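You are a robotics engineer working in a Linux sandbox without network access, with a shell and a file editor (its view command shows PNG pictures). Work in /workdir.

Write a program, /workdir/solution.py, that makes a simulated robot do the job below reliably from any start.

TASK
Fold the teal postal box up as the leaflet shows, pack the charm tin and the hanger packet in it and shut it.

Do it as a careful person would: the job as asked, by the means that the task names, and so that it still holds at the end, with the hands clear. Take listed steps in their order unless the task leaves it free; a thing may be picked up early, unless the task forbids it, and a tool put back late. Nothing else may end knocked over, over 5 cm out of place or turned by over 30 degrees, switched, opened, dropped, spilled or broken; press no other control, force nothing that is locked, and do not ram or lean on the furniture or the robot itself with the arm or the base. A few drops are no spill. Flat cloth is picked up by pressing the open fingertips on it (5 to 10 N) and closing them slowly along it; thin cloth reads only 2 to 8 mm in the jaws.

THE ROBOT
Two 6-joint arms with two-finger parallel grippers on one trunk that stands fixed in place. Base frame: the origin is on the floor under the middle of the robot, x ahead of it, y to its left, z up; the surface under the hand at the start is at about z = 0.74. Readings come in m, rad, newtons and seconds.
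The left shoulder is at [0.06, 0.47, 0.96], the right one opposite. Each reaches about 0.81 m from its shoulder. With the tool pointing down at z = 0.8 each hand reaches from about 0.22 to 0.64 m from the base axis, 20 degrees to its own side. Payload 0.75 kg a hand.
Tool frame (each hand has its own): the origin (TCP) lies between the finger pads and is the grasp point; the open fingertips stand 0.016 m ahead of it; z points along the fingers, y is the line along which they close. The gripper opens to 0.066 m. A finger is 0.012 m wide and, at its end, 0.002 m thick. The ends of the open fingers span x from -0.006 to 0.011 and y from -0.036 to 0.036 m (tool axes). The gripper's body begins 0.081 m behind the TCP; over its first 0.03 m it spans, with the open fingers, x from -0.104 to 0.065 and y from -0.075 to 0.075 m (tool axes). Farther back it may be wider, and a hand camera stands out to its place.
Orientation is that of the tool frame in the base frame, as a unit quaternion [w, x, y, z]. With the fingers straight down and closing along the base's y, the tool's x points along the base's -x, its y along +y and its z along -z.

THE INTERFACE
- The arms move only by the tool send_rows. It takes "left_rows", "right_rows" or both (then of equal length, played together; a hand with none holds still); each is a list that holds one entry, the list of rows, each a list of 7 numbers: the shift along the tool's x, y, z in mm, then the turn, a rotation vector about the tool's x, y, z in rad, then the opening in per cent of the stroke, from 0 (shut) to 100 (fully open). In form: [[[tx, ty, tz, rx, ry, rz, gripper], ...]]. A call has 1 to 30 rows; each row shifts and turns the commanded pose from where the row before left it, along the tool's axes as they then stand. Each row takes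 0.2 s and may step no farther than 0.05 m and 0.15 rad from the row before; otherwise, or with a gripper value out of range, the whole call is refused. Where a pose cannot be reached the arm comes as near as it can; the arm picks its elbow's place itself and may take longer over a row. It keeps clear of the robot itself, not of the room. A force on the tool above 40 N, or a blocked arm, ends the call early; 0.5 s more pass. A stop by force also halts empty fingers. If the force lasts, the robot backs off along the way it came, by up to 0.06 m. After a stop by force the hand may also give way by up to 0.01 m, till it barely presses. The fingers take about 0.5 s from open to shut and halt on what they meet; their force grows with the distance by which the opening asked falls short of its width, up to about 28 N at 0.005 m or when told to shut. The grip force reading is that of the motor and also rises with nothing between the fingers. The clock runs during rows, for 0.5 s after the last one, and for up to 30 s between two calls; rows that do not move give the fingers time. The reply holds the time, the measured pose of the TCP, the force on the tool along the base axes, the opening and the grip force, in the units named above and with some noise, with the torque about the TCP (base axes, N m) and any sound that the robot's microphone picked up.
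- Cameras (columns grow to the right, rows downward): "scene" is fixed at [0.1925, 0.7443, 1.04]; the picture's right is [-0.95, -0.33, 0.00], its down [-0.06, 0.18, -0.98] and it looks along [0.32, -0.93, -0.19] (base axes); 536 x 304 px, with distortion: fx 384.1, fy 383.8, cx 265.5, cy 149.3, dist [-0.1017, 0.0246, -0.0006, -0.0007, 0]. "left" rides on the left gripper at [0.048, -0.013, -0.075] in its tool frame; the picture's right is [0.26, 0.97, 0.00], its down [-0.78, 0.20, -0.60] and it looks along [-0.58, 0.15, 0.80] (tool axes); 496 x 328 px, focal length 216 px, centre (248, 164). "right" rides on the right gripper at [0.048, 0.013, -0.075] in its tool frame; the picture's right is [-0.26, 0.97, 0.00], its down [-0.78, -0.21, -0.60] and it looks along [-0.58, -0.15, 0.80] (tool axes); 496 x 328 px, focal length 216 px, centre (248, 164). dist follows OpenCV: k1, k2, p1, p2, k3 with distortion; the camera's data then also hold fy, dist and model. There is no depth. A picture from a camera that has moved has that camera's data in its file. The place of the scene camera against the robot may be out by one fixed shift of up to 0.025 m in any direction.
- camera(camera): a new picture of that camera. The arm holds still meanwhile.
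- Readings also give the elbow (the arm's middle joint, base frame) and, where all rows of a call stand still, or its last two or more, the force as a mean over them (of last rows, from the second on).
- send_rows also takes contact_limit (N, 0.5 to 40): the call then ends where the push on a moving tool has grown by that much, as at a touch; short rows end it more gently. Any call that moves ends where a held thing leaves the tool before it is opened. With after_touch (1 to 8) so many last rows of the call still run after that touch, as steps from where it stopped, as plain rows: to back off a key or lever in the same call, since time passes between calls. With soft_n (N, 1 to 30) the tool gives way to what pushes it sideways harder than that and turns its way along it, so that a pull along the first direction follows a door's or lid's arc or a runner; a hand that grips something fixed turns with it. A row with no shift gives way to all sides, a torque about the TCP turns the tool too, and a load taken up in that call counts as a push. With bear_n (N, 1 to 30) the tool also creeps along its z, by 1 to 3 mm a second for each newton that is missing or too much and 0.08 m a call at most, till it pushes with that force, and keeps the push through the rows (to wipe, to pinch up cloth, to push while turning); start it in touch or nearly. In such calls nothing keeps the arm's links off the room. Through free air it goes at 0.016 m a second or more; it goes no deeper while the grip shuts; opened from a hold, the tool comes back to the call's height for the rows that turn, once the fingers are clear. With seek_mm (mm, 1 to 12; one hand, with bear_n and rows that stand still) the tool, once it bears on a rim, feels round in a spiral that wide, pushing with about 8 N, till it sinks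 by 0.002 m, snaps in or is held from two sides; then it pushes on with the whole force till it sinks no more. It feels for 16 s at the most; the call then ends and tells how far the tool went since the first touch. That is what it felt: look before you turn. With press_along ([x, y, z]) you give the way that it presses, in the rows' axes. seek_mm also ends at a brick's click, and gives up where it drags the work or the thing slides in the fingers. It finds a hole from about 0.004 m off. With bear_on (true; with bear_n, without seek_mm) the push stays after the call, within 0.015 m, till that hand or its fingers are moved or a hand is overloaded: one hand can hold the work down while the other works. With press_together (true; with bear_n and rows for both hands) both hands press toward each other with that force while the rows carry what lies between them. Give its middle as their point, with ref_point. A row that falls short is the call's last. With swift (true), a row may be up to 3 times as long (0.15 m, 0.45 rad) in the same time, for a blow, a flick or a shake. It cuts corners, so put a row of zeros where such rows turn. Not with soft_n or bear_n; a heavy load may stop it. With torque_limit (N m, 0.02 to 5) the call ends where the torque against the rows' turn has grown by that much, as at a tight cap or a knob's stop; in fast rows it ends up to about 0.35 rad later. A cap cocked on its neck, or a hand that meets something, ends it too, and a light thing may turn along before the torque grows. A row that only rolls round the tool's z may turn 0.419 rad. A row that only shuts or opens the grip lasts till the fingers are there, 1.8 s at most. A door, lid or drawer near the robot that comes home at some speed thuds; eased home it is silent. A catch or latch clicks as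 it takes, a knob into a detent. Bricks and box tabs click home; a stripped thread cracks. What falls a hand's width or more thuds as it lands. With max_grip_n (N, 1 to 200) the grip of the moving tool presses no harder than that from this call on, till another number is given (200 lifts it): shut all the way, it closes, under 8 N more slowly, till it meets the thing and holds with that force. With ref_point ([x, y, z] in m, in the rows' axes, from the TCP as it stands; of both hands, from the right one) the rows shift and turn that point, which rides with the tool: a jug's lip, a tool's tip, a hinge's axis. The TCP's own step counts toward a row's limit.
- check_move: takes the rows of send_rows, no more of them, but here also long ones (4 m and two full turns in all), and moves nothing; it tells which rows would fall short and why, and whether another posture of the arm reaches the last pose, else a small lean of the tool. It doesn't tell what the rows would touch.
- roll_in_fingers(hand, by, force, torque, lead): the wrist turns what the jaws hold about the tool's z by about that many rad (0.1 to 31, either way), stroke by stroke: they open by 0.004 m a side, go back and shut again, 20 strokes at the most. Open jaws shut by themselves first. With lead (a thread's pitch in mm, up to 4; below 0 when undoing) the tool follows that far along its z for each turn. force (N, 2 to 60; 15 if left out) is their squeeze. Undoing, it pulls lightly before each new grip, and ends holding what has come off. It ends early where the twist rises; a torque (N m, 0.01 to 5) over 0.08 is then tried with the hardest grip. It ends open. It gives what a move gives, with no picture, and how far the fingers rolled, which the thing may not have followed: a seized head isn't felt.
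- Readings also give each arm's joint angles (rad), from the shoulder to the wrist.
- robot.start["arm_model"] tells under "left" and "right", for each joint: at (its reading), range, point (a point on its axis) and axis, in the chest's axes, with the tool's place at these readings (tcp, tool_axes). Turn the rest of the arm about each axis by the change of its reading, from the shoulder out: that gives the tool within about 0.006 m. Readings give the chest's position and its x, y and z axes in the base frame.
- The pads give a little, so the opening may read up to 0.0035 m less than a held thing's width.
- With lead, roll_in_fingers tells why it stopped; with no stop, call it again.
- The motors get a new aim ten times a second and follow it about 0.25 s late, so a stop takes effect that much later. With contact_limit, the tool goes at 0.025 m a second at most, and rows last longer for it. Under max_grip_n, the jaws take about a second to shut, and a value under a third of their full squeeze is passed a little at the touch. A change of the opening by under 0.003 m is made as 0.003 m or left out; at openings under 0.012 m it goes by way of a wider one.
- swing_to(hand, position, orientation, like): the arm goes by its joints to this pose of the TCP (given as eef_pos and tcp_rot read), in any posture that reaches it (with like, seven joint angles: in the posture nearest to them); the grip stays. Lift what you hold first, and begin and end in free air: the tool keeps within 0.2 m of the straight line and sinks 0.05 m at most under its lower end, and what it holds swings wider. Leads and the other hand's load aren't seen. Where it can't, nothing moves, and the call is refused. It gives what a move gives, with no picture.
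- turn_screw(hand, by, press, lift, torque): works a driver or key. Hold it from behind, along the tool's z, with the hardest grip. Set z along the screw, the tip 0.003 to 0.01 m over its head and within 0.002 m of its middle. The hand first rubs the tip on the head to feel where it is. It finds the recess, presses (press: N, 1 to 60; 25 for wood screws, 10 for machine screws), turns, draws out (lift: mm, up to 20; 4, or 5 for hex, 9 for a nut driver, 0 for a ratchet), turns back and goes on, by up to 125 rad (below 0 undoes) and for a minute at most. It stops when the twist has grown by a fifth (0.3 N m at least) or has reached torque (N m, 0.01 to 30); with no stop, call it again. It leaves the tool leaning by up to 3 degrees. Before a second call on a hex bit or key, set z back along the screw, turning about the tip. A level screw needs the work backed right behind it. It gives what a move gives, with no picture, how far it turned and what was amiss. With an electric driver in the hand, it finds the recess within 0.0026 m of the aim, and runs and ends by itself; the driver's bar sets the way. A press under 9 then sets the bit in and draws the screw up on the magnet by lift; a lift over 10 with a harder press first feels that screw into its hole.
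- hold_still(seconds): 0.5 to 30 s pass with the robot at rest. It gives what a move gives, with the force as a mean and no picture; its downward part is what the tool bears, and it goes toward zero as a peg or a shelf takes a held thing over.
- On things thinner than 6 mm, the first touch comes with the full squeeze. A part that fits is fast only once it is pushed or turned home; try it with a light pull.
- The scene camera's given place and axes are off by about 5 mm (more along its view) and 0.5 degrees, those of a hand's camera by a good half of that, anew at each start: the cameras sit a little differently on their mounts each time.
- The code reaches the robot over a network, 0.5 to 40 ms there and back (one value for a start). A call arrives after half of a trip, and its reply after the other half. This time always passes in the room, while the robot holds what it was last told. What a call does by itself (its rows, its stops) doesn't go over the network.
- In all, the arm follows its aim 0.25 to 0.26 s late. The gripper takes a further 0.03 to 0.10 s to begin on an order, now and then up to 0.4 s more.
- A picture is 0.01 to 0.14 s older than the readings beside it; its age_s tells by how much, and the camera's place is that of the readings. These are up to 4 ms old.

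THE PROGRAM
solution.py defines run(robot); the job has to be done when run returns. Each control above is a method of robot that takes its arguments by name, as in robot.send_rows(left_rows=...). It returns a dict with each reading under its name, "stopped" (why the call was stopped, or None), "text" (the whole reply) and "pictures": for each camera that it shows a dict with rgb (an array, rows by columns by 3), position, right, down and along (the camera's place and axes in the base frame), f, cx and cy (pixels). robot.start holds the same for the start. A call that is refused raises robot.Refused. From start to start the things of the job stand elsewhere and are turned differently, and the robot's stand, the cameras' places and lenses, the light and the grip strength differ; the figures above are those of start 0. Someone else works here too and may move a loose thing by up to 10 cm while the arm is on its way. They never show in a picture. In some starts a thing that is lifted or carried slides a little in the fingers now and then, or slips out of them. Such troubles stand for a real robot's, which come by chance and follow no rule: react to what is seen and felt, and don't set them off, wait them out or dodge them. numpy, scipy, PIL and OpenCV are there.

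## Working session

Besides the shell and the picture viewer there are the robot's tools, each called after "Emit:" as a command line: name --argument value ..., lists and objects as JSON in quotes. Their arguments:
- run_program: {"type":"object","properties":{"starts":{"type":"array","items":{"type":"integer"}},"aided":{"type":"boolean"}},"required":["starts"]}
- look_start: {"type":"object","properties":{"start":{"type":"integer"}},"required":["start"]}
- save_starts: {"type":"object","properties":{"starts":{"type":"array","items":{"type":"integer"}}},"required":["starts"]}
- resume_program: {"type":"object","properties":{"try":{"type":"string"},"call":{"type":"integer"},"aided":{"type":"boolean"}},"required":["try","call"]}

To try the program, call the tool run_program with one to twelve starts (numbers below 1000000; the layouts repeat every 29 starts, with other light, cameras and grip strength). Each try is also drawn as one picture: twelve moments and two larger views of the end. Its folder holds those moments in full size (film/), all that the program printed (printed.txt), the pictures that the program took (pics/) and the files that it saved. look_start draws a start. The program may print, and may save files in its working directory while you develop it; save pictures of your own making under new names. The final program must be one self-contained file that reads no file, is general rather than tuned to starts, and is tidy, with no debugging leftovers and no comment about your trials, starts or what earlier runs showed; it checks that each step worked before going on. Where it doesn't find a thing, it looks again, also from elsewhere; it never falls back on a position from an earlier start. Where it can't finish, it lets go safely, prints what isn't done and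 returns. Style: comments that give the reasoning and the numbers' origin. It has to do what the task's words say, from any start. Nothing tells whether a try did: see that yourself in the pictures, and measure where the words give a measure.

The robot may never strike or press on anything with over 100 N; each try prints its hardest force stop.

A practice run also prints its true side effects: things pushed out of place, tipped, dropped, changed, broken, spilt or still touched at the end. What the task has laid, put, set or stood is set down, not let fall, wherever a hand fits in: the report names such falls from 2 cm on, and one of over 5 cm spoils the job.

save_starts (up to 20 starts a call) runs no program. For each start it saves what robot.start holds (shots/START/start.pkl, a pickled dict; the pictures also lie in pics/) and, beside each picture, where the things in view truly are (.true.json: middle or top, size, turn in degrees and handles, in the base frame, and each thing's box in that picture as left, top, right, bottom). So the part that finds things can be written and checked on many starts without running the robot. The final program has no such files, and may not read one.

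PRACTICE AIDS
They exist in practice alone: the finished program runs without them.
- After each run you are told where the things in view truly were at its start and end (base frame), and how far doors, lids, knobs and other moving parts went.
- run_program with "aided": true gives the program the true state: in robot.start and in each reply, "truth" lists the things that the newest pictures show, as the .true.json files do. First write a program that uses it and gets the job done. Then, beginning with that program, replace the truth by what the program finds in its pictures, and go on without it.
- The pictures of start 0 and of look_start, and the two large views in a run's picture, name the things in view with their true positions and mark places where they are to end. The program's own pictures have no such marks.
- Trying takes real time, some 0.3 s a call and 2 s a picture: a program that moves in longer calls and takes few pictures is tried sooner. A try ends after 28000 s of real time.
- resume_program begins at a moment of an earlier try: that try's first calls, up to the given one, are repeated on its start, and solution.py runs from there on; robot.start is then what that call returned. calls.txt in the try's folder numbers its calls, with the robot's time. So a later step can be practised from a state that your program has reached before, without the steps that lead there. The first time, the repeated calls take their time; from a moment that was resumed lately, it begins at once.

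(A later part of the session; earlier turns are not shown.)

```bash
cd /workdir; cat src/z_dev.py tmp/cal.py tmp/e.py mk.sh tmp/off.py; cat tmp/vv.py
```

```text
import pickle, time
CHEAT = True
def draw(view, box, scale=2, name=None, gamma=0.8, crop=None):
    im = cv2.resize((255 * (view.rgb[..., ::-1] / 255.) ** gamma).astype('u1'), None, fx=scale, fy=scale, interpolation=cv2.INTER_CUBIC)
    if box is not None:
        fr = box.frames()
        Rs = np.array([f[0] for f in fr.values()])[EDGE_PANEL]; ts = np.array([f[1] for f in fr.values()])[EDGE_PANEL]
        P = ts + np.einsum("nij,nj->ni", Rs, EDGE_POINT)
        vis = cast(fr, view.t, P - view.t)[1] > 1 - 0.006 / np.linalg.norm(P - view.t, axis=1)
        vis &= (P - view.t) @ view.R[:, 2] > 0.01
        for q in view.project(P[vis]): cv2.circle(im, tuple(np.clip((q + .5) * scale, -1e4, 1e4).astype(int)), 1, (0, 0, 255), -1)
    if name: cv2.imwrite(name, im)
    return im
TRUTH_NAMES = {'right side': 'sideR', 'left side': 'sideL', 'right front ear': 'fearR', 'left front ear': 'fearL', 'right back ear': 'bearR', 'left back ear': 'bearL',
  'front wall': 'front', 'wall top': 'top', 'inner wall': 'inner', 'back wall': 'back', 'lid': 'lid', 'lid flap': 'flap', 'right lid wing': 'wingR', 'left lid wing': 'wingL'}
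def truth_box(truth, old=None):
    T = {t['name']: t for t in truth or []}
    b = T.get('teal postal box')
    box = old.copy() if old is not None else Box(0, 0, 0)
    if b:
        box.x[:2] = b['centre'][:2]; box.x[5] = np.radians(b['yaw']); box.tilt = b.get('tilt'); box.z = b['centre'][2]
    box.seen = []
    for k, n in TRUTH_NAMES.items():
        if 'teal postal box ' + k in T: box[n] = T['teal postal box ' + k]['now']; box.seen.append(n)
    return box
import os, copy
np.set_printoptions(precision=1, suppress=True, linewidth=200)
class DevRig(Rig):
    """counts calls, keeps truth, saves checkpoints for resume_program"""
    def __init__(self, robot):
        self.n = 0; self.truth = robot.start.get('truth'); self.views = []; self.tb = None
        Rig.__init__(self, robot)
    def call(self, name, **args):
        self.n += 1
        r = getattr(self.robot, name)(**args)
        self.truth = r.get('truth', self.truth)
        if self.truth: self.tb = truth_box(self.truth, self.tb)
        if name != 'camera':
            with open('log.pkl', 'ab') as f:
                pickle.dump((self.n, {k: v for k, v in r.items() if k not in ('pictures', 'truth')}, plain(self.arms)), f)
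            ex = [l for l in r['text'].split('\n') if not l.startswith(('left_', 'right_', 'chest', 'time_s')) and 'joints allow' not in l and 'stops so far' not in l]
            if ex or r['stopped']: print('  #%d' % self.n, [e[:150] for e in ex])
        return r
    def look(self, camera):
        r = self.call("camera", camera=camera)
        rd = {k: v for k, v in self.reading.items() if k not in ('pictures', 'truth')}
        pickle.dump((camera, r['pictures'][camera], rd, self.eyes.x.copy(), None if self.tb is None else self.tb.x), open('v%04d.pkl' % self.n, 'wb'))
        v = View(camera, r['pictures'][camera], self.reading); v.n = self.n
        return v
    def followed(self, hand, k):
        if k % 3 == 0: self.look(hand); print('     k%d #%d e%s push%s' % (k, self.n, self.error(hand) * 1e3, self.arms[hand].push.round()), delta(self))
    def checkpoint(self, tag, **extra):
        d = {k: v for k, v in self.__dict__.items() if k not in ('robot', 'reading', 'views')}
        pickle.dump((plain(d), plain(extra)), open('ck_%s.pkl' % tag, 'wb'))
        print('CHECKPOINT', tag, 'call', self.n)
    def restore(self, path):
        d, extra = pickle.load(open('/workdir/runs/' + path, 'rb'))
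        self.__dict__.update(unplain(d))
        for a in self.arms.values():
            for k, v in Arm(a.hand).__dict__.items(): a.__dict__.setdefault(k, v)
        return unplain(extra)
def plain(o):
    if isinstance(o, dict): return {k: plain(v) for k, v in o.items()}
    if isinstance(o, (list, tuple)): return type(o)(plain(v) for v in o)
    if type(o).__name__ in globals() and hasattr(o, '__dict__') and not isinstance(o, type): return {'__cls__': type(o).__name__, 'd': plain(o.__dict__)}
    return o
def unplain(o):
    if isinstance(o, dict):
        if '__cls__' in o:
            x = object.__new__(globals()[o['__cls__']]); x.__dict__.update(unplain(o['d'])); return x
        return {k: unplain(v) for k, v in o.items()}
    if isinstance(o, (list, tuple)): return type(o)(unplain(v) for v in o)
    return o
class DevJob(Job):
    def note(self, tag, hands=HANDS):
        g = self.rig; g.look(hands[0]); out = '%-7s#%d' % (tag, g.n)
        for h in hands:
            f = np.array(g.reading[h + '_force']); A = rz(self.box.x[5]) * [self.flip, 1, 1]
            out += ' %s %s e%s F%s' % ('F' if h == self.front_hand else 'L', self.local(tip_of(g.pose(h))), g.error(h) @ A * 1e3, (g.force(h) @ A).round().astype(int))
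        print(out, delta(g))
    def observe(self, cameras, *a, **k):
        b = Job.observe(self, cameras, *a, **k)
        print('  seen #%d' % self.rig.n, b, 'm%.2f' % b.match, '| true', self.rig.tb, getattr(self.rig.tb, 'tilt', ''))
        return b
    def find_flat(self, *a, **k):
        if CHEAT: return self.cheat()
        Job.find_flat(self, *a, **k)
        print('  found #%d' % self.rig.n, self.box, 'm%.2f' % self.box.match, '| true', self.rig.tb)
    def chosen(self, score, option):
        print('  chose', option, '%.3f' % score)
    def cheat(self):
        self.peek('cheat', ('left', 'right', 'scene')); self.box.x[5:] = self.rig.tb.x[5:]; self.box.x[:2] = self.rig.tb.x[:2] + [0.0018, -0.002]
    def peek(self, tag, cams=('scene',)):
        for c in cams: self.rig.look(c)
        print('  %s #%d' % (tag, self.rig.n), delta(self.rig))
    def save(self, tag):
        self.rig.checkpoint(tag, **{k: v for k, v in self.__dict__.items() if k != 'rig'})
def resume(robot, path):
    g = DevRig(robot); j = DevJob(g); j.__dict__.update(g.restore(path))
    return g, j
def delta(g):
    """what changed in the truth since it was last printed"""
    b = g.tb
    if b is None: return ''
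    old = getattr(g, 'said', Box(0, 0, 0)); out = ''
    if np.abs(b.x[:2] - old.x[:2]).max() > 0.0015 or abs(np.sin(b.x[5] - old.x[5])) > 0.02: out = '(%.3f %.3f %.0f) ' % (*b.x[:2], np.degrees(b.x[5])); old.x[:6] = b.x[:6]
    for n in HINGES:
        if abs(b[n] - old[n]) > 1.2: out += '%s=%.0f ' % (n, b[n]); old[n] = b[n]
    g.said = old
    return out + ('tilt%s' % b.tilt if getattr(b, 'tilt', 0) else '')
PARK={'left':(vec(0.3,0.33,1.0),DOWN),'right':(vec(0.3,-0.33,1.0),DOWN)}
def devcal(g):
    tb=truth_box(g.truth)
    c=tb.at(0,30,0)
    rng=np.random.default_rng(0)
    g.move(PARK);vs=[]
    for h in HANDS:
        s=-SIGN[h];k=0;own=[]
        while k<8:
            z=unit(vec(rng.uniform(-0.4,0.6),-s*rng.uniform(-0.1,0.9),-1))
            R=frame(z,x=rot(Z,-s*rng.uniform(-20,110))@-X)
            tgt=c+vec(*rng.uniform(-0.06,0.06,2),0)
            p=tgt-R@unit(vec(-0.25,0,1))*rng.uniform(0.16,0.28)-R@vec(0.048,0,-0.075)
            q,d=ik(h,p,R)
            if d>0.575 or p[2]<0.82 or q[4]>2.0 or q[4]<0.4 or p[0]<0.25 or p[0]>0.45 or abs(q[5])>2.7: continue
            k+=1
            g.move({h:(p,R)},widths={h:0.035 if k in (3,4) else 0.066},rows=3);own.append(g.look(h))
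        g.move({h:PARK[h]})
        g.eyes.fit_mount(h,own[:5]);vs+=own
    vs.append(g.look('scene'))
    b=g.eyes.fit(vs,tb,spread(.01,3),reaches=(25,18,12,8,5,3,2,2),learn=True)
    print(b,b.match,tb,[v.matched*10//v.expected for v in vs])
    for h in HANDS: g.arms[h].aim=g.eyes.true_pose(h,*fk(h,g.arms[h].q),g.arms[h].q)
    return b
def lean(b,u,v,w,x=None,y=None):
    return frame(b.dir(u,v,w),x=None if x is None else b.dir(*x),y=None if y is None else b.dir(*y))
def rep(g,b,h,tag='',side=0):
    print('%-8s#%d'%(tag,g.n),h[0],'tip',b.local(tip_of(g.pose(h),g.width(h),side)),'err',g.error(h)@rz(b.x[5])*1e3,'F',np.array(g.reading[h+'_force'])@rz(b.x[5]),g.tb,getattr(g.tb,'tilt',''))
def touch(g,b,h,u,v,R,width=0,side=0,z0=8):
    g.move({h:tip_pose(b.at(u,v,z0),R,width,side)},step=0.006);g.settle(h,tries=2)
    z=z0;last=None
    while z>-4:
        z-=1.5
        g.move({h:tip_pose(b.at(u,v,z),R,width,side)})
        now=b.local(tip_of(g.pose(h),g.width(h),side))[2]
        if last is not None and last-now<0.4 and now-z>1.0: break
        last=now
    return now
def run(robot):
    g,j=resume(robot,'053_start10/ck_flap.pkl')
    j.raise_back();j.cheat();j.save('back')
    j.shut();j.save('down')
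    h=j.lid_hand
    for f in (8,14,20,26):
        g.bear({h:-Z*f});j.note('f%d'%f,[h])
    g.call('hold_still',seconds=5)
    j.release(h,0.08);j.peek('free',('left','right','scene'))
cd /workdir; cat src/[a-y]_*.py src/z_dev.py "$@" > solution.py; python3 -c "import ast;ast.parse(open('solution.py').read())"
import sys;sys.path.insert(0,'/workdir')
from solution import *
class Fake: pass
def offline(path):
    g=object.__new__(DevRig);j=DevJob(g);j.__dict__.update(g.restore(path));return g,j
"""vv.py run n1 n2 ... [-c cols] [-s scale] [-crop x0 y0 x1 y1] [-m] [-g gamma]: montage of saved views (with -m the model drawn)"""
import sys,pickle; sys.path.insert(0,'/workdir')
from solution import *
import glob
a=sys.argv[1:]
def opt(k,n,d):
    if k in a:
        i=a.index(k);v=[float(x) for x in a[i+1:i+1+n]];del a[i:i+1+n];return v if n!=1 else v[0]
    return d
cols=int(opt('-c',1,2));sc=opt('-s',1,1.3);crop=opt('-crop',4,None);m=opt('-m',0,None) is not None;gm=opt('-g',1,0.7)
d=glob.glob('/workdir/runs/%03d_*'%int(a[0]))[0] if a[0].isdigit() else '/workdir/runs/'+a[0]
ims=[]
for n in a[1:]:
    cam,pic,rd,ex,tb=pickle.load(open(d+'/v%04d.pkl'%int(n),'rb'))[:5]
    v=View(cam,pic,rd);E=Eyes();E.x=ex;E.place(v);b=None
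    if m and tb is not None: b=Box(0,0,0);b.x=tb
    im=draw(v,b,sc,gamma=gm)
    if crop: im=im[int(crop[1]*sc):int(crop[3]*sc),int(crop[0]*sc):int(crop[2]*sc)].copy()
    cv2.putText(im,n+cam[0],(3,14),0,0.5,(0,255,255),1);ims.append(im)
H=max(i.shape[0] for i in ims);W=max(i.shape[1] for i in ims)
out=np.zeros((H*((len(ims)+cols-1)//cols),W*min(cols,len(ims)),3),'u1')
for k,i in enumerate(ims): out[k//cols*H:,k%cols*W:][:i.shape[0],:i.shape[1]]=i
cv2.imwrite('/workdir/tmp/m.png',out)
```

```bash
cd /workdir; cat src/c_see.py; cat runs/055_start10/printed.txt | tail -40; ls runs/055_start10 | head -80
```

```text
# ---------------------------------------------------------------- pictures
def sample(image, xy):
    return ndimage.map_coordinates(image, [xy[..., 1], xy[..., 0]], order=1, cval=np.nan)


class View:
    """One picture with the readings that belong to it."""

    def __init__(self, camera, picture, reading):
        self.camera = camera
        self.rgb = np.asarray(picture["rgb"])
        self.size = self.rgb.shape[1::-1]
        self.focal = vec(picture["f"], picture.get("fy", picture["f"]))
        self.centre = vec(picture["cx"], picture["cy"])
        self.dist = np.asarray(picture.get("dist", np.zeros(5)), float)
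        axes = np.column_stack([picture["right"], picture["down"], picture["along"]])
        self.given = np.array(picture["position"], float), Rotation.from_matrix(axes).as_matrix()
        self.arms = {h: (np.array(reading[h + "_eef_pos"]), from_quat(reading[h + "_tcp_rot"]),
                         np.delete(reading[h + "_joint angles"], 2), reading[h + "_grip_width"]) for h in HANDS}
        smooth = cv2.GaussianBlur(self.rgb.astype(np.float32), (0, 0), 0.6)
        self.light = smooth.sum(-1)
        self.teal = (smooth[..., 1] + 0.5 * smooth[..., 2] - 1.5 * smooth[..., 0]) / (self.light + 30)
        self.t, self.R = self.given
        self.slip = np.zeros(6)

    def project(self, points, t=None, R=None):
        q = (points - (self.t if t is None else t)) @ (self.R if R is None else R)
        xy = q[..., :2] / np.maximum(q[..., 2:], 1e-3)
        if self.dist.any():
            k1, k2, p1, p2, _ = self.dist
            x, y = xy[..., 0], xy[..., 1]
            r2 = np.minimum(x * x + y * y, 1.5)
            k = 1 + k1 * r2 + k2 * r2 * r2
            xy = np.stack([x * k + 2 * p1 * x * y + p2 * (r2 + 2 * x * x),
                           y * k + p1 * (r2 + 2 * y * y) + 2 * p2 * x * y], -1)
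        return xy * self.focal + self.centre

    def rays(self, pixels):
        seen = (np.asarray(pixels, float) - self.centre) / self.focal
        xy = seen
        for _ in range(5 if self.dist.any() else 0):
            r2 = (xy * xy).sum(-1, keepdims=True)
            xy = seen / (1 + self.dist[0] * r2 + self.dist[1] * r2 * r2)
        return np.concatenate([xy, np.ones_like(xy[..., :1])], -1) @ self.R.T

    def on_plane(self, pixels, z):
        d = self.rays(pixels)
        return self.t + d * ((z - self.t[2]) / np.minimum(d[..., 2:], -1e-6))


def nominal_mount(hand):
    s = -SIGN[hand]
    along = unit(vec(-0.5762, s * 0.153, 0.8028))
    right = vec(s * 0.2563, 0.9666, 0)
    right = unit(right - along * (right @ along))
    return vec(0.048, -s * 0.0125, -0.075), np.column_stack([right, np.cross(along, right), along])


def find_step(image, xy, normal, reach, usable=None, rising=False):
    """Strongest fall of image along each normal within reach px: offset, size, level before and after."""
    ks = np.arange(-reach - 2.0, reach + 2.01, 0.5)
    line = xy[:, None] + normal[:, None] * ks[None, :, None]
    values = sample(image, line) * (-1 if rising else 1)
    if usable is not None:
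        values[~(sample(usable, line) > 0.99)] = np.nan
    fall = np.nan_to_num(values[:, :-8] - values[:, 8:])
    j = (fall * (1 - 0.25 * np.abs(ks[4:-4]) / reach)).argmax(1)
    part = np.take_along_axis(values, j[:, None] + np.arange(9), 1)
    size = np.nan_to_num(part[:, 0] - part[:, -1])
    share = np.clip((part - part[:, -1:]) / np.maximum(size, 1e-6)[:, None], 0, 1)
    offset = ks[j] + 0.5 * (share.sum(1) - 0.5)
    size[np.isnan(offset)] = 0
    return np.nan_to_num(offset), size, np.nan_to_num(part[:, 0]), np.nan_to_num(part[:, -1])


class Eyes:
    """Joint offsets and camera mounts of this start, and the fit of the box model to pictures."""
    ARM = {"left": 0, "right": 12}
    SCENE, COUNT = 24, 30

    def __init__(self):
        self.x = np.zeros(self.COUNT)
        arm = np.r_[np.radians([2, 1, 1, 5, 2, 3]), [0.003] * 3, [0.004] * 3]
        self.info = np.diag(1 / np.r_[arm, arm, [0.015] * 3, [0.008] * 3] ** 2)

    def offsets(self, hand):
        return self.x[self.ARM[hand]:][:6]

    def mount(self, hand):
        t, R = nominal_mount(hand)
        x = self.x[self.ARM[hand] + 6:][:6]
        return t + x[:3], expm(x[3:]) @ R

    def true_pose(self, hand, p, R, q):
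        p0, R0 = fk(hand, q)
        p1, R1 = fk(hand, q + self.offsets(hand))
        turn = R1 @ R0.T
        return p1 + turn @ (p - p0), turn @ R

    def place(self, view):
        """Set the view's camera pose; return how it shifts and turns with each unknown (6 x COUNT)."""
        J = np.zeros((6, self.COUNT))
        if view.camera == "scene":
            x = self.x[self.SCENE:]
            t, R = view.given[0] + x[:3], expm(x[3:]) @ view.given[1]
            J[:, self.SCENE:] = np.eye(6)
        else:
            h, i = view.camera, self.ARM[view.camera]
            p, Rt = self.true_pose(h, *view.arms[h][:3])
            tm, Rm = self.mount(h)
            t, R = p + Rt @ tm, Rt @ Rm
            _, _, axes, points = fk(h, view.arms[h][2] + self.offsets(h), True)
            J[:3, i:i + 6], J[3:, i:i + 6] = np.cross(axes, t - points).T, axes.T
            J[:3, i + 6:i + 9], J[3:, i + 9:i + 12] = Rt, Rt
        view.t, view.R = t + view.slip[:3], expm(view.slip[3:]) @ R
        return J

    def mask(self, view):
        """1 where the picture isn't covered by the robot's own fingers or hands."""
        self.place(view)
        free = np.ones(view.rgb.shape[:2], np.float32)
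        for h in HANDS:
            p, R = self.true_pose(h, *view.arms[h][:3])
            parts = [finger(view.arms[h][3], s, True) for s in (-1, 1)]
            if h != view.camera:
                parts += HAND_BODY
            for part in parts:
                if h == view.camera:
                    tm, Rm = self.mount(h)
                    hulls = [view.project(part[k], tm, Rm) for k in (slice(0, 8), slice(4, 12), slice(8, 16))]
                    grow = 3
                else:
                    world = p + part @ R.T
                    if ((world - view.t) @ view.R[:, 2]).min() < 0.01:
                        continue
                    hulls, grow = [view.project(world)], 5
                for xy in hulls:
                    hull = cv2.convexHull(np.clip(xy, -5000, 5000).round().astype(np.int32))
                    cv2.fillConvexPoly(free, hull, 0)
                    cv2.polylines(free, [hull], True, 0, grow)
        view.free = free

    def fit_mount(self, hand, views):
        """The fingers' dark outline tells where the camera sits on its hand."""
        i = self.ARM[hand] + 6
        prior = np.diag(self.info)[i:i + 6].copy()
        for reach in (16, 10, 6, 4, 3, 3):
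            t, R = self.mount(hand)
            rows, errors = [], []
            for view in views:
                bright = np.log(view.light + 30)
                for side in (-1, 1):
                    corners = finger(view.arms[hand][3], side)
                    xy = view.project(corners, t, R)
                    hull = cv2.convexHull(xy.astype(np.float32), returnPoints=False)[:, 0]
                    for a, b in np.sort(np.column_stack([hull, np.roll(hull, -1)])):
                        if a > 3 or np.linalg.norm(xy[a] - xy[b]) < 5:
                            continue
                        s = np.linspace(0.25, 0.75, 4) if b < 4 else np.linspace(0.03, 0.85, 10)
                        points = corners[a] + np.outer(s, corners[b] - corners[a])
                        n = unit((xy[b] - xy[a])[::-1] * [1, -1])
                        n = np.tile(n * np.sign(n @ (xy[a] - xy.mean(0))), (len(s), 1))
                        at = view.project(points, t, R)
                        rough, size, _, _ = find_step(bright, at, n, reach, rising=True)
                        fine = find_step(view.light, at + n * rough[:, None], n, 1, rising=True)[0]
                        g = pixel_gradient(view, points, n, t, R)
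                        rows.append(-np.hstack([g, np.cross(points - t, g)])[size > 0.6])
                        errors.append((rough + fine)[size > 0.6])
            A, e = np.vstack(rows), np.concatenate(errors)
            step = np.zeros(6)
            for _ in range(6):
                w = 1 / (1 + ((e - A @ step) / max(0.5, reach / 5)) ** 2) / len(views) / 0.3
                H = (A.T * w) @ A
                step = np.linalg.solve(H + np.diag(prior), (A.T * w) @ e - prior * self.x[i:i + 6])
            self.x[i:i + 6] += step
        self.info[i:i + 6, i:i + 6] += H

    def outline(self, view, box, reach):
        """Compare the box's outline with the picture: offsets in px and their derivatives."""
        frames = box.frames()
        Rs = np.array([f[0] for f in frames.values()])[EDGE_PANEL]
        ts = np.array([f[1] for f in frames.values()])[EDGE_PANEL]
        mid = ts + np.einsum("nij,nj->ni", Rs, EDGE_POINT)
        along = np.einsum("nij,nj->ni", Rs, EDGE_ALONG)
        out = np.einsum("nij,nj->ni", Rs, EDGE_OUT)
        across = np.cross(mid - view.t, along)
        across *= np.sign((across * out).sum(1))[:, None]
        across /= np.linalg.norm(across, axis=1)[:, None]
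        points = mid + Rs[:, :, 2] * (np.sign((across * Rs[:, :, 2]).sum(1)) * CARD / 2)[:, None]
        depth = (points - view.t) @ view.R[:, 2]
        xy = view.project(points)
        k = np.flatnonzero((depth > 0.02) & (xy > 2).all(1) & (xy < np.array(view.size) - 3).all(1))
        k = k[sample(view.free, xy[k]) > 0.99]
        n = (view.project(points[k] + along[k] * 1e-3) - xy[k])[:, ::-1] * [1, -1]
        n /= np.linalg.norm(n, axis=1)[:, None] + 1e-12
        n *= np.sign(((view.project(points[k] + across[k] * 1e-3) - xy[k]) * n).sum(1))[:, None]
        clear = np.ones(len(k), bool)
        for gap in (1.0, 3.5):
            clear &= cast(frames, view.t, view.rays(xy[k] + n * gap))[0] < 0
        k, n = k[clear], n[clear]
        offset, size, inside, outside = find_step(view.teal, xy[k], n, reach, view.free)
        good = (size > 0.15) & (inside > 0.1) & (outside < 0.05)
        expected = len(k)
        k, n, offset = k[good], n[good], offset[good]
        g = pixel_gradient(view, points[k], n, view.t, view.R)
        by_camera = -np.hstack([g, np.cross(points[k] - view.t, g)])
        by_box = np.zeros((len(k), len(box.x)))
        by_box[:, :3], by_box[:, 3:6] = g, np.cross(points[k] - box.x[:3], g)
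        for j, name in enumerate(HINGES):
            R, t = frames[name]
            lever = points[k] - (t + R @ PANELS[name].hinge)
            by_box[:, 6 + j] = np.cross(lever, g) @ (R @ PANELS[name].axis) * MOVES[EDGE_PANEL[k], j]
        view.edges = xy[k], n, offset, expected
        return offset, by_camera, by_box

    def fit(self, views, box, spread, reaches=(8, 5, 3, 2, 2), slip=(0.0005, 0.0015), learn=False):
        """Fit box (and, with learn, the calibration) to the views; spread: the prior's sigmas for box.x."""
        start, start_x = box.x.copy(), self.x.copy()
        box = box.copy()
        nb, nc = len(box.x), self.COUNT
        prior = np.zeros((nb + nc + 6 * len(views),) * 2)
        prior[:nb, :nb] = np.diag(1 / np.asarray(spread) ** 2)
        prior[nb:nb + nc, nb:nb + nc] = self.info * (1 if learn else 1e6)
        prior[nb + nc:, nb + nc:] = np.diag(np.tile(np.repeat(1 / np.square(slip), 3), len(views)))
        for view in views:
            self.mask(view)
        for reach in reaches:
            blocks, errors = [], []
            for i, view in enumerate(views):
                J = self.place(view)
                e, by_camera, by_box = self.outline(view, box, reach)
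                A = np.zeros((len(e), len(prior)))
                A[:, :nb], A[:, nb:nb + nc] = by_box, by_camera @ J
                A[:, nb + nc + 6 * i:][:, :6] = by_camera
                blocks.append(A)
                errors.append(e)
            A, e = np.vstack(blocks), np.concatenate(errors)
            now = np.concatenate([box.x - start, self.x - start_x] + [view.slip for view in views])
            step = np.zeros(len(prior))
            for scale in np.array([1.5, 1, 0.6, 0.4, 0.3]) * max(reach, 2):
                w = 1 / (1 + ((e - A @ step) / scale) ** 2) ** 2
                H = (A.T * w) @ A + prior
                step = np.linalg.solve(H, (A.T * w) @ e - prior @ now)
            box.x += step[:nb]
            self.x += step[nb:nb + nc]
            for i, view in enumerate(views):
                view.slip = view.slip + step[nb + nc + 6 * i:][:6]
        cov = np.linalg.inv(H)
        if learn:
            self.info = np.linalg.inv(cov[nb:nb + nc, nb:nb + nc])
        box.sigma = np.sqrt(np.diag(cov)[:nb])
        for view in views:
            self.place(view)
            view.matched = int((np.abs(self.outline(view, box, 2)[0]) < 1.2).sum())
            view.expected = view.edges[3]
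        box.match = sum(v.matched for v in views) / max(1, sum(v.expected for v in views))
        return box


def pixel_gradient(view, points, normals, t, R):
    """How many px each point's image moves along its normal for a metre of the point's motion."""
    base = view.project(points, t, R)
    return np.column_stack([((view.project(points + d * 1e-4, t, R) - base) * normals).sum(1) for d in np.eye(3)]) * 1e4


def spread(shift=0.003, yaw=1.0, others=0.01, **creases):
    """Prior sigmas: metres for the place on the table, degrees for yaw and creases."""
    return np.r_[shift, shift, 1e-4, 1e-3, 1e-3, np.radians([yaw] + [creases.get(n, others) for n in HINGES])]


def search_blank(views, near=None, radius=0.1, turns=range(0, 360, 4), cell=0.004):
    """Lay the flat blank's shape over the pictures, warped onto the table: (score, Box)."""
    centre = vec(0.4, 0) if near is None else near.x[:2]
    half = int((radius + 0.24) / cell)
    grid = np.arange(-half, half + 1) * cell
    gx, gy = np.meshgrid(centre[0] + grid, centre[1] + grid)
    points = np.stack([gx, gy, np.full_like(gx, TABLE + CARD)], -1)
    votes, voters = np.zeros(gx.shape, np.float32), np.zeros(gx.shape, np.float32)
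    for view in views:
        xy = view.project(points)
        teal, light = sample(view.teal, xy), sample(view.light, xy)
        known = (sample(view.free, xy) > 0.99) & ((points - view.t) @ view.R[:, 2] > 0.02)
        vote = np.where(known & (teal > 0.17), 1.0, np.where(known & (light > 150), -1.0, 0.0))
        votes += vote
        voters += np.abs(vote)
    evidence = votes / np.maximum(voters, 1)
    size = int(0.24 / cell)
    best = (-np.inf, None)
    flat = [p for n, p in PANELS.items() if near is None or all(abs(near[m]) < 20 for m in lineage(n))]
    for deg in turns:
        yaw = np.radians(deg) + (0 if near is None else near.x[5])
        shape = np.zeros((2 * size + 1,) * 2, np.float32)
        for panel in flat:
            cv2.fillConvexPoly(shape, ((panel.corners @ rz(yaw).T)[:, :2] / cell * 16 + size * 16).astype(np.int32),
                               1, shift=4)
        _, score, _, (i, j) = cv2.minMaxLoc(cv2.matchTemplate(evidence, shape, cv2.TM_CCORR))
        if score / shape.sum() > best[0]:
            best = score / shape.sum(), Box(gx[0, i + size], gy[j + size, 0], yaw)
    return best
  chose -1 0.020
  chose ((0, 5), 25, 0, 180) 0.009
     k0 #640 e[0.4 1.  1.7] push[0. 0. 2.] back=0 
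     k3 #644 e[-0.8 -1.1 -0.6] push[0. 0. 1.] back=8 lid=25 
     k6 #648 e[ 0.  -0.8 -0.6] push[0. 1. 1.] back=18 lid=42 
     k9 #652 e[-0.3  1.9  2.9] push[0. 3. 1.] (0.390 0.071 179) back=35 lid=44 
  cheat #660 (0.387 0.074 179) back=21 lid=22 
CHECKPOINT back call 660
  chose -1 0.015
  chose (50, 1) 0.004
nest   #670 F [  2.7 -51.1  39. ] e[2.7 0.4 4.5] F[  2  11 -28] L [ -1.3 209.2  46.2] e[-1.3 -0.8  0.4] F[ 1  0 -1] (0.390 0.069 179) front=91 
     k0 #673 e[-1.9  1.7  1.7] push[0. 1. 1.] back=23 
     k3 #677 e[-1.8 -0.2 -1.5] push[0. 1. 0.] back=35 lid=28 
     k6 #681 e[-2.   0.6  0.5] push[0. 3. 0.] back=48 lid=37 
     k9 #685 e[-5.1  3.1  1.7] push[ 0.  4. -1.] back=66 lid=38 
     k12 #689 e[-5.8  4.   0.6] push[ 0.  5. -3.] back=84 lid=40 bearR=89 
     k15 #693 e[-3.8 -0.1 -3.4] push[ 0.  2. -3.] back=91 lid=54 bearL=90 
     k18 #697 e[-0.9 -3.3 -5.3] push[ 0.  1. -4.] lid=76 
     k21 #701 e[-0.6 -4.2 -4.3] push[-0. -0. -5.] top=83 inner=96 lid=94 
down   #702 F [  2.6 -50.6  38.9] e[2.6 0.9 4.4] F[  1  10 -28] L [ -0.5 -13.5  38.4] e[-0.5  4.2 -4.3] F[ 3 -5 -5] 
CHECKPOINT down call 702
f8     #704 L [ -0.4 -14.   38.2] e[-0.4  3.7 -4.6] F[ 2 -4 -8] 
f14    #706 L [ -0.3 -14.1  37.8] e[-0.3  3.6 -4.9] F[  1  -3 -13] bearR=91 
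f20    #708 L [ -0.3 -14.1  37.8] e[-0.3  3.7 -4.9] F[  1  -3 -19] bearL=92 
f26    #710 L [ -0.5 -14.1  37.7] e[-0.5  3.7 -5. ] F[  1  -3 -25] flap=104 
  free #716 back=52 lid=56 flap=102 bearR=90 bearL=88 
calls.txt
ck_back.pkl
ck_down.pkl
film
film.png
log.pkl
pics
printed.txt
solution.py
v0640.pkl
v0644.pkl
v0648.pkl
v0652.pkl
v0658.pkl
v0659.pkl
v0660.pkl
v0670.pkl
v0673.pkl
v0677.pkl
v0681.pkl
v0685.pkl
v0689.pkl
v0693.pkl
v0697.pkl
v0701.pkl
v0702.pkl
v0704.pkl
v0706.pkl
v0708.pkl
v0710.pkl
v0714.pkl
v0715.pkl
v0716.pkl
```

View /workdir/start0/pics/000_scene.png

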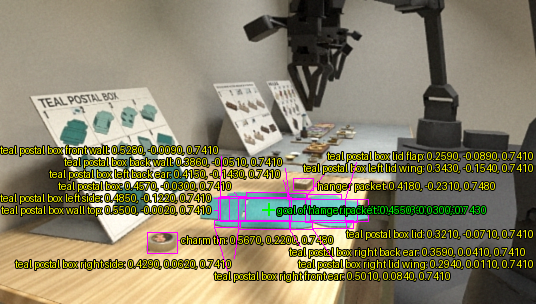

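```bash
cd /workdir; python3 - <<'E'
import json,glob
f=sorted(glob.glob('shots/10/pics/*.true.json'))
print(f)
d=json.load(open(f[0]))
for t in (d if isinstance(d,list) else d.get('things',d)):
    if any(k in t['name'] for k in ('lid','box','goal')) and not any(k in t['name'] for k in ('ear','side','front','top','inner')): print(t)
E
cd tmp; python3 vv.py 55 693 697 701 710 714 716 -c 3 -s 1.0
```

```text
['shots/10/pics/000_left.true.json', 'shots/10/pics/000_right.true.json', 'shots/10/pics/000_scene.true.json']
{'name': 'teal postal box', 'centre': [0.332, -0.012, 0.741], 'size': [0.153, 0.108, 0.003], 'yaw': -106.0, 'tilt': 0, 'foot_top_z': [0.74, 0.743], 'box': [94, 0, 233, 96]}
{'name': 'teal postal box right lid wing', 'centre': [0.448, -0.133, 0.741], 'handles': [[0.454, -0.144, 0.741]], 'moves': 'turns', 'axis': [-0.96, 0.27, 0.0], 'pivot': [0.449, -0.119, 0.741], 'now': 0.0, 'shut_open': [90.0, 0.0], 'box': [66, 68, 92, 87]}
{'name': 'teal postal box back wall', 'centre': [0.403, -0.032, 0.741], 'moves': 'turns', 'axis': [-0.27, -0.96, 0.0], 'pivot': [0.384, -0.026, 0.741], 'now': -0.0, 'shut_open': [90.0, 0.0], 'box': [90, 37, 199, 117]}
{'name': 'teal postal box lid', 'centre': [0.469, -0.05, 0.741], 'moves': 'turns', 'axis': [-0.27, -0.96, 0.0], 'pivot': [0.421, -0.037, 0.741], 'now': -0.0, 'shut_open': [90.0, 0.0], 'box': [89, 66, 187, 160]}
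{'name': 'teal postal box left lid wing', 'centre': [0.494, 0.032, 0.741], 'handles': [[0.505, 0.039, 0.741]], 'moves': 'turns', 'axis': [0.96, -0.27, 0.0], 'pivot': [0.488, 0.019, 0.741], 'now': 0.0, 'shut_open': [90.0, 0.0], 'box': [168, 119, 195, 160]}
```

View /workdir/tmp/m.png

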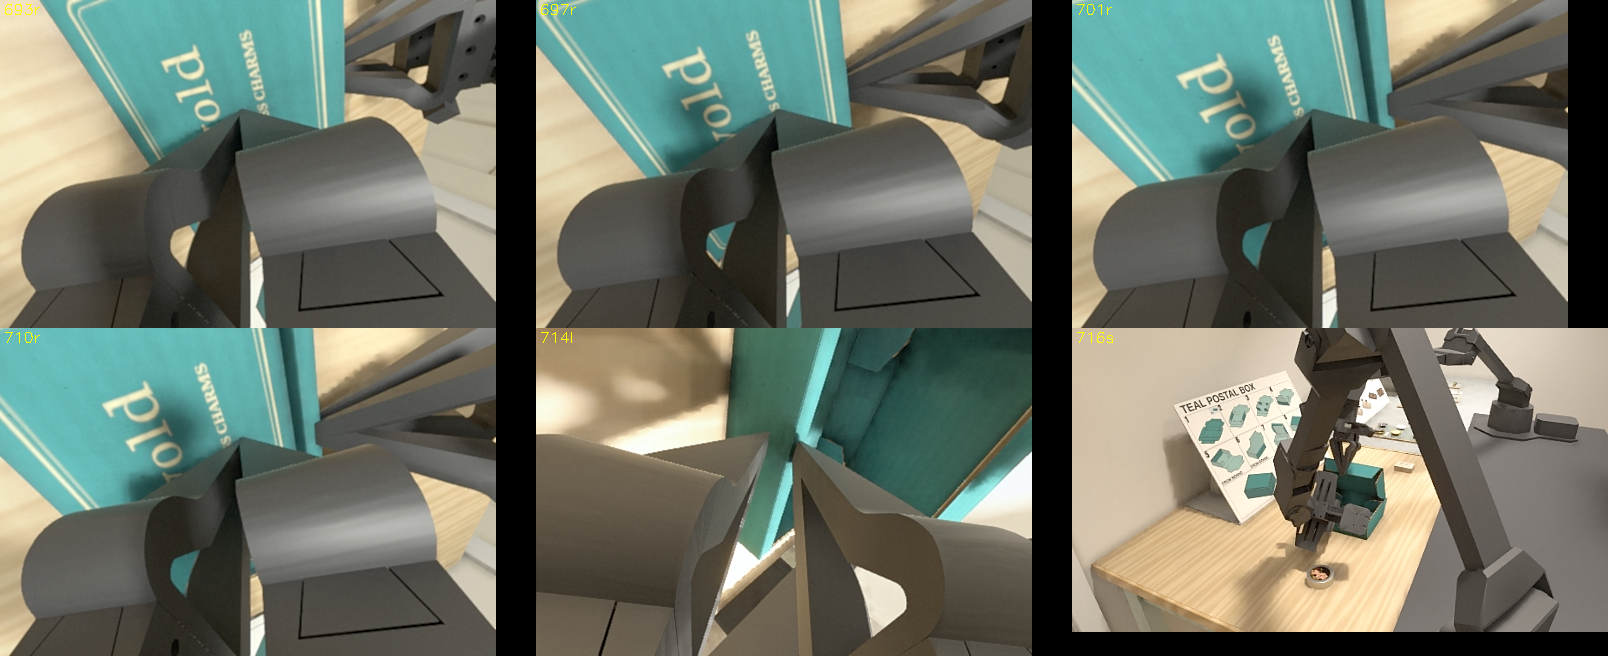

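```bash
cd /workdir; ls pics | head; ls runs | head -12; ls runs/001* runs/002* | head -60; python3 - <<'E'
import json,glob
for f in sorted(glob.glob('shots/10/pics/*.true.json')):
    d=json.load(open(f))
    for t in (d if isinstance(d,list) else d.get('things',d)):
        print({k:v for k,v in t.items() if k not in ('box','axis','pivot')})
    print()
E
```

```text
003_start0
004_start1
005_start10
005_start2
005_start6
006_start2
007_start10
007_start2
008_start10
009_start10
010_start10
011_start10
{'name': 'teal postal box', 'centre': [0.332, -0.012, 0.741], 'size': [0.153, 0.108, 0.003], 'yaw': -106.0, 'tilt': 0, 'foot_top_z': [0.74, 0.743]}
{'name': 'charm tin', 'centre': [0.35, 0.272, 0.748], 'size': [0.05, 0.05, 0.017], 'yaw': -37.0, 'tilt': 0, 'foot_top_z': [0.74, 0.757]}
{'name': 'teal postal box inside', 'top': [0.333, -0.012, 0.743], 'size': [0.126, 0.071], 'yaw': -106.0}
{'name': 'hanger packet', 'centre': [0.331, -0.245, 0.748], 'size': [0.053, 0.036, 0.017], 'yaw': -1.0, 'tilt': 0, 'foot_top_z': [0.74, 0.757]}
{'name': 'teal postal box left side', 'centre': [0.358, 0.081, 0.741], 'moves': 'turns', 'now': 0.0, 'shut_open': [90.0, 0.0]}
{'name': 'teal postal box left front ear', 'centre': [0.285, 0.101, 0.741], 'handles': [[0.266, 0.098, 0.741]], 'moves': 'turns', 'now': -0.0, 'shut_open': [90.0, 0.0]}
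{'name': 'teal postal box right back ear', 'centre': [0.376, -0.124, 0.741], 'handles': [[0.393, -0.124, 0.741]], 'moves': 'turns', 'now': 0.0, 'shut_open': [90.0, 0.0]}
{'name': 'teal postal box left back ear', 'centre': [0.428, 0.061, 0.741], 'handles': [[0.441, 0.049, 0.741]], 'moves': 'turns', 'now': 0.0, 'shut_open': [90.0, 0.0]}
{'name': 'teal postal box right lid wing', 'centre': [0.448, -0.133, 0.741], 'handles': [[0.454, -0.144, 0.741]], 'moves': 'turns', 'now': 0.0, 'shut_open': [90.0, 0.0]}
{'name': 'teal postal box front wall', 'centre': [0.261, 0.008, 0.741], 'moves': 'turns', 'now': -0.0, 'shut_open': [90.0, 0.0]}
{'name': 'teal postal box right side', 'centre': [0.306, -0.104, 0.741], 'moves': 'turns', 'now': 0.0, 'shut_open': [90.0, 0.0]}
{'name': 'teal postal box wall top', 'centre': [0.239, 0.014, 0.741], 'moves': 'turns', 'now': -0.0, 'shut_open': [90.0, 0.0]}
{'name': 'teal postal box inner wall', 'centre': [0.217, 0.02, 0.741], 'handles': [[0.206, 0.023, 0.741]], 'moves': 'turns', 'now': 0.0, 'shut_open': [90.0, 0.0]}
{'name': 'teal postal box back wall', 'centre': [0.403, -0.032, 0.741], 'moves': 'turns', 'now': -0.0, 'shut_open': [90.0, 0.0]}
{'name': 'teal postal box lid', 'centre': [0.469, -0.05, 0.741], 'moves': 'turns', 'now': -0.0, 'shut_open': [90.0, 0.0]}
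{'name': 'teal postal box left lid wing', 'centre': [0.494, 0.032, 0.741], 'handles': [[0.505, 0.039, 0.741]], 'moves': 'turns', 'now': 0.0, 'shut_open': [90.0, 0.0]}

{'name': 'teal postal box', 'centre': [0.332, -0.012, 0.741], 'size': [0.153, 0.108, 0.003], 'yaw': -106.0, 'tilt': 0, 'foot_top_z': [0.74, 0.743]}
{'name': 'charm tin', 'centre': [0.35, 0.272, 0.748], 'size': [0.05, 0.05, 0.017], 'yaw': -37.0, 'tilt': 0, 'foot_top_z': [0.74, 0.757]}
{'name': 'teal postal box inside', 'top': [0.333, -0.012, 0.743], 'size': [0.126, 0.071], 'yaw': -106.0}
{'name': 'hanger packet', 'centre': [0.331, -0.245, 0.748], 'size': [0.053, 0.036, 0.017], 'yaw': -1.0, 'tilt': 0, 'foot_top_z': [0.74, 0.757]}
{'name': 'teal postal box left side', 'centre': [0.358, 0.081, 0.741], 'moves': 'turns', 'now': 0.0, 'shut_open': [90.0, 0.0]}
{'name': 'teal postal box left front ear', 'centre': [0.285, 0.101, 0.741], 'handles': [[0.266, 0.098, 0.741]], 'moves': 'turns', 'now': -0.0, 'shut_open': [90.0, 0.0]}
{'name': 'teal postal box right back ear', 'centre': [0.376, -0.124, 0.741], 'handles': [[0.393, -0.124, 0.741]], 'moves': 'turns', 'now': 0.0, 'shut_open': [90.0, 0.0]}
{'name': 'teal postal box left back ear', 'centre': [0.428, 0.061, 0.741], 'handles': [[0.441, 0.049, 0.741]], 'moves': 'turns', 'now': 0.0, 'shut_open': [90.0, 0.0]}
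{'name': 'teal postal box right lid wing', 'centre': [0.448, -0.133, 0.741], 'handles': [[0.454, -0.144, 0.741]], 'moves': 'turns', 'now': 0.0, 'shut_open': [90.0, 0.0]}
{'name': 'teal postal box front wall', 'centre': [0.261, 0.008, 0.741], 'moves': 'turns', 'now': -0.0, 'shut_open': [90.0, 0.0]}
{'name': 'teal postal box right side', 'centre': [0.306, -0.104, 0.741], 'moves': 'turns', 'now': 0.0, 'shut_open': [90.0, 0.0]}
{'name': 'teal postal box wall top', 'centre': [0.239, 0.014, 0.741], 'moves': 'turns', 'now': -0.0, 'shut_open': [90.0, 0.0]}
{'name': 'teal postal box inner wall', 'centre': [0.217, 0.02, 0.741], 'handles': [[0.206, 0.023, 0.741]], 'moves': 'turns', 'now': 0.0, 'shut_open': [90.0, 0.0]}
{'name': 'teal postal box back wall', 'centre': [0.403, -0.032, 0.741], 'moves': 'turns', 'now': -0.0, 'shut_open': [90.0, 0.0]}
{'name': 'teal postal box lid', 'centre': [0.469, -0.05, 0.741], 'moves': 'turns', 'now': -0.0, 'shut_open': [90.0, 0.0]}
{'name': 'teal postal box left lid wing', 'centre': [0.494, 0.032, 0.741], 'handles': [[0.505, 0.039, 0.741]], 'moves': 'turns', 'now': 0.0, 'shut_open': [90.0, 0.0]}

{'name': 'teal postal box', 'centre': [0.332, -0.012, 0.741], 'size': [0.153, 0.108, 0.003], 'yaw': -106.0, 'tilt': 0, 'foot_top_z': [0.74, 0.743]}
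{'name': 'charm tin', 'centre': [0.35, 0.272, 0.748], 'size': [0.05, 0.05, 0.017], 'yaw': -37.0, 'tilt': 0, 'foot_top_z': [0.74, 0.757]}
{'name': 'teal postal box inside', 'top': [0.333, -0.012, 0.743], 'size': [0.126, 0.071], 'yaw': -106.0}
{'name': 'hanger packet', 'centre': [0.331, -0.245, 0.748], 'size': [0.053, 0.036, 0.017], 'yaw': -1.0, 'tilt': 0, 'foot_top_z': [0.74, 0.757]}
{'name': 'teal postal box left side', 'centre': [0.358, 0.081, 0.741], 'moves': 'turns', 'now': 0.0, 'shut_open': [90.0, 0.0]}
{'name': 'teal postal box left front ear', 'centre': [0.285, 0.101, 0.741], 'handles': [[0.266, 0.098, 0.741]], 'moves': 'turns', 'now': -0.0, 'shut_open': [90.0, 0.0]}
{'name': 'teal postal box right back ear', 'centre': [0.376, -0.124, 0.741], 'handles': [[0.393, -0.124, 0.741]], 'moves': 'turns', 'now': 0.0, 'shut_open': [90.0, 0.0]}
{'name': 'teal postal box left back ear', 'centre': [0.428, 0.061, 0.741], 'handles': [[0.441, 0.049, 0.741]], 'moves': 'turns', 'now': 0.0, 'shut_open': [90.0, 0.0]}
{'name': 'teal postal box right lid wing', 'centre': [0.448, -0.133, 0.741], 'handles': [[0.454, -0.144, 0.741]], 'moves': 'turns', 'now': 0.0, 'shut_open': [90.0, 0.0]}
{'name': 'teal postal box front wall', 'centre': [0.261, 0.008, 0.741], 'moves': 'turns', 'now': -0.0, 'shut_open': [90.0, 0.0]}
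{'name': 'teal postal box right side', 'centre': [0.306, -0.104, 0.741], 'moves': 'turns', 'now': 0.0, 'shut_open': [90.0, 0.0]}
{'name': 'teal postal box wall top', 'centre': [0.239, 0.014, 0.741], 'moves': 'turns', 'now': -0.0, 'shut_open': [90.0, 0.0]}
{'name': 'teal postal box inner wall', 'centre': [0.217, 0.02, 0.741], 'handles': [[0.206, 0.023, 0.741]], 'moves': 'turns', 'now': 0.0, 'shut_open': [90.0, 0.0]}
{'name': 'teal postal box back wall', 'centre': [0.403, -0.032, 0.741], 'moves': 'turns', 'now': -0.0, 'shut_open': [90.0, 0.0]}
{'name': 'teal postal box lid', 'centre': [0.469, -0.05, 0.741], 'moves': 'turns', 'now': -0.0, 'shut_open': [90.0, 0.0]}
{'name': 'teal postal box left lid wing', 'centre': [0.494, 0.032, 0.741], 'handles': [[0.505, 0.039, 0.741]], 'moves': 'turns', 'now': 0.0, 'shut_open': [90.0, 0.0]}
ls: cannot access 'runs/001*': No such file or directory
ls: cannot access 'runs/002*': No such file or directory
```

```bash
cd /workdir; for r in 026 038 040 041 045 052 053; do echo "== $r"; sed -n '/^def run(robot)/,$p' runs/${r}_start10/solution.py; done; cat runs/053_start10/printed.txt
```

```text
== 026
def run(robot):
    g,j=resume(robot,'024_start10/ck_bR.pkl')
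    W=0.06
    h='left';H='right';name='side'+j.near
    A=Arc(j,h,name,W,30,-1)
    st=[(A.pose(th,r,lo,al),j.box.copy(**{name:th})) for th,r,lo,al in ((0,.047,7,-.01),)]
    hp=j.plan_hold(H,'base',[(-10,30)],[s[1] for s in st],j.swept(st,W))
    j.withdraw(*HANDS)
    j.approach({h:A.pose(0,.047,7,-.01),H:hp},{h:W,H:0})
    hold(j,H,hp,22)
    print(prise(j,h,name,A,0.039,5,30,17,along=-0.01))
    g.bear({h:0*Z,H:0*Z});j.withdraw(*HANDS);j.peek('rest',[h])
    h,H=H,h;name='back';W=0.04
    A=Arc(j,h,name,W,0,-1)
    def jd(o):
        A.lean_along,A.camera=o
        return j.clearance(h,[(A.pose(0,.175,7),j.box)],W,j.flat_panels())
    jd(j.choose(product((0,10,-10),(1,-1)),jd))
    st=[(A.pose(th,.167,7),j.box.copy(back=th)) for th in (0,15,30)]
    hp=j.plan_hold(H,'base',[(0,10),(0,-10)],[s[1] for s in st],j.swept(st,W))
    j.approach({h:A.pose(0,.175,7),H:hp},{h:W,H:0})
    hold(j,H,hp,18)
    print(prise(j,h,'back lid flap',A,0.167,5,32,12,hold=20,step=4,lift=1.5))
    g.bear({h:0*Z});g.move({h:A.pose(28,.2,10)});j.withdraw(*HANDS);j.peek('rest',[h,'scene'])
    j.save('x')
== 038
def run(robot):
    g,j=resume(robot,'035_start10/ck_front.pkl')
    h=j.front_hand;b=j.box;r0=b['top']+b['inner']
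    st=[j.straddle(r0,b['front']-15),j.straddle(r0,b['front']+15),j.straddle(max(r0,40),88)]+[j.straddle(r,90) for r in (60,80,100,115,130,145,160,170)]
    p=st[0][0];g.move({h:[(p[0]+Z*0.06,p[1]),p]},widths={h:st[0][1]})
    for p,w,bx in st[1:]:
        r=bx['top']+bx['inner']
        n=bx.frames()['inner'][0][:,2]
        if 95<r<105: j.withdraw(j.lid_hand)
        g.arms[h].push=n*3 if r<95 else Z*n[2]*8
        if not g.move({h:p},0.004,widths={h:w},max_grip_n=200): break
        j.note('r%.0f %.0f/%.0f'%(r,w*1e3,g.width(h)*1e3),[h]);g.look('scene')
        if np.linalg.norm(g.error(h))>0.015: break
    j.save('r')
    g.arms[h].push=Z*0
    g.move({h:j.straddle(180)[0]},widths={h:0.0},rows=5);j.note('shut',[h]);print(g.width(h))
    g.grip(h,0.03);j.note('open',[h])
    j.release(h,0.06)
    j.withdraw(*HANDS);j.cheat();j.save('rolled')
== 040
def run(robot):
    g,j=resume(robot,'039_start10/ck_shut.pkl')
    h=j.front_hand
    for n in (15,10,6):
        g.grip(h,0.0,max_grip_n=n);j.note('grip%d %.1f'%(n,g.width(h)*1e3),[h])
    for f in (6,10,14,18,22,26):
        g.bear({h:-Z*f});t=g.reading['text'];j.note('down%d %.1f'%(f,g.width(h)*1e3),[h])
        if 'click' in t: print(t[-300:],[k for k in g.reading if 'left' not in k and 'right' not in k]);break
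    g.bear({h:-Z*0})
    g.grip(h,0.03);j.note('open',[h])
    j.release(h,0.06)
    j.withdraw(*HANDS);j.cheat();j.save('rolled')
== 041
def run(robot):
    g,j=resume(robot,'040_start10/ck_rolled.pkl')
    h=j.front_hand
    R=j.stance(0,0,(-1,0));p=tip_pose(j.at(0,-51,22),R)
    j.approach({h:p},{h:0.03});g.move({h:p},0.012);g.grip(h,0.0,max_grip_n=15)
    g.move({h:(p[0]+j.dir(0,-1)*0.06,R)},0.01);g.grip(h,0.03);j.withdraw(h);j.cheat();j.save('shifted')
    for n in ('wingL','wingR','flap'):
        j.fold_leaf(n);j.cheat();j.save(n)
        assert j.box[n]>60
== 045
def run(robot):
    g,j=resume(robot,'041_start10/ck_shifted.pkl')
    for h in HANDS: g.resync(h); g.restate(h)
    for n in ('wingL','wingR','flap'):
        j.fold_leaf(n);j.cheat();j.save(n)
        assert j.box[n]>60
== 052
def run(robot):
    g,j=resume(robot,'045_start10/ck_wingL.pkl')
    j.drag(0.395,-0.06);j.cheat();j.save('dragged')
    for n in ('wingR','flap'):
        j.fold_leaf(n);j.cheat();j.save(n)
        if j.box[n]<60: return
== 053
def run(robot):
    g,j=resume(robot,'052_start10/ck_dragged.pkl')
    for n in ('wingR','flap'):
        j.fold_leaf(n);j.cheat();j.save(n)
        if j.box[n]<90: return
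  chose (20, -1) 0.005
  chose ((np.float64(-5.0), 120), 35, 0, 0) 0.008
under  #535 L [-94.7 140.6  32.2] e[-0.3 -0.5  1.2] F[ 1 -1 -2] 
held   #541 F [ -5.2 118.4   8.4] e[-0.2 -1.6  1.9] F[  4   7 -33] L [-94.4 140.5  31.1] e[ 0.  -0.6  0.1] F[0 1 1] (0.396 0.061 179) wingR=13 tilt7
     k0 #543 e[0.4 0.7 0.2] push[ 2. -0.  5.] wingR=15 tilt8
     k3 #547 e[6.6 0.7 3.2] push[ 5. -0.  5.] wingR=60 tilt9
     k6 #551 e[1.4 0.3 0.3] push[ 4. -0.  2.] wingR=69 tilt8
     k9 #555 e[ 0.5 -0.1  0.6] push[ 4. -0. -0.] wingR=93 tilt8
     k12 #559 e[ 3.1 -0.7  0.4] push[ 5. -0. -2.] wingR=124 tilt8
     k15 #563 e[-0.3 -1.5 -1.1] push[ 4. -0. -4.] wingR=141 tilt8
     k18 #567 e[-2.3 -1.8 -2.3] push[ 2. -0. -4.] wingR=162 tilt8
leaf   #570 F [ -5.1 116.9   7.6] e[-0.1 -3.1  1.1] F[  5  10 -34] L [-51.5 159.8   8.3] e[-3.7  1.8 -0.5] F[ 5 -5 -9] wingR=172 tilt8
  cheat #578 (0.395 0.064 178) wingR=103 
CHECKPOINT wingR call 578
  chose (20, -1) 0.019
  chose ((-28, 142), 35, 0, 180) 0.002
under  #584 L [ 27.3 195.7  28.6] e[-0.7 -0.1  0.7] F[ 1 -1 -2] 
held   #591 F [-29.1 139.6   7.8] e[-1.1 -2.4  1.3] F[  5  10 -34] L [ 28.6 195.9  27.6] e[ 0.6  0.1 -0.2] F[-1  1  1] (0.393 0.065 178) flap=12 tilt9
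     k0 #593 e[2.7 2.1 1.9] push[0. 3. 7.] (0.391 0.067 179) flap=15 tilt8
     k3 #597 e[2.2 4.5 1.5] push[0. 5. 5.] flap=45 tilt8
     k6 #601 e[ 1.  -0.3 -1.6] push[0. 4. 1.] flap=55 tilt8
     k9 #606 e[ 1.3 -0.9  0. ] push[ 0.  5. -0.] flap=77 tilt8
     k12 #610 e[1.1 1.2 2.2] push[ 0.  6. -2.] flap=104 tilt8
     k15 #614 e[-1.5  1.9  0.4] push[ 0.  5. -5.] flap=130 tilt9
     k18 #618 e[-2.   3.7  1.5] push[ 0.  2. -5.] flap=154 tilt9
leaf   #621 F [-29.1 138.2   7.7] e[-1.1 -3.8  1.1] F[  7  12 -36] L [ 25.9 158.9  11.4] e[-2.1 -3.8  1. ] F[ 0  2 -3] flap=170 tilt8
  cheat #629 (0.390 0.069 179) flap=103 
CHECKPOINT flap call 629
```

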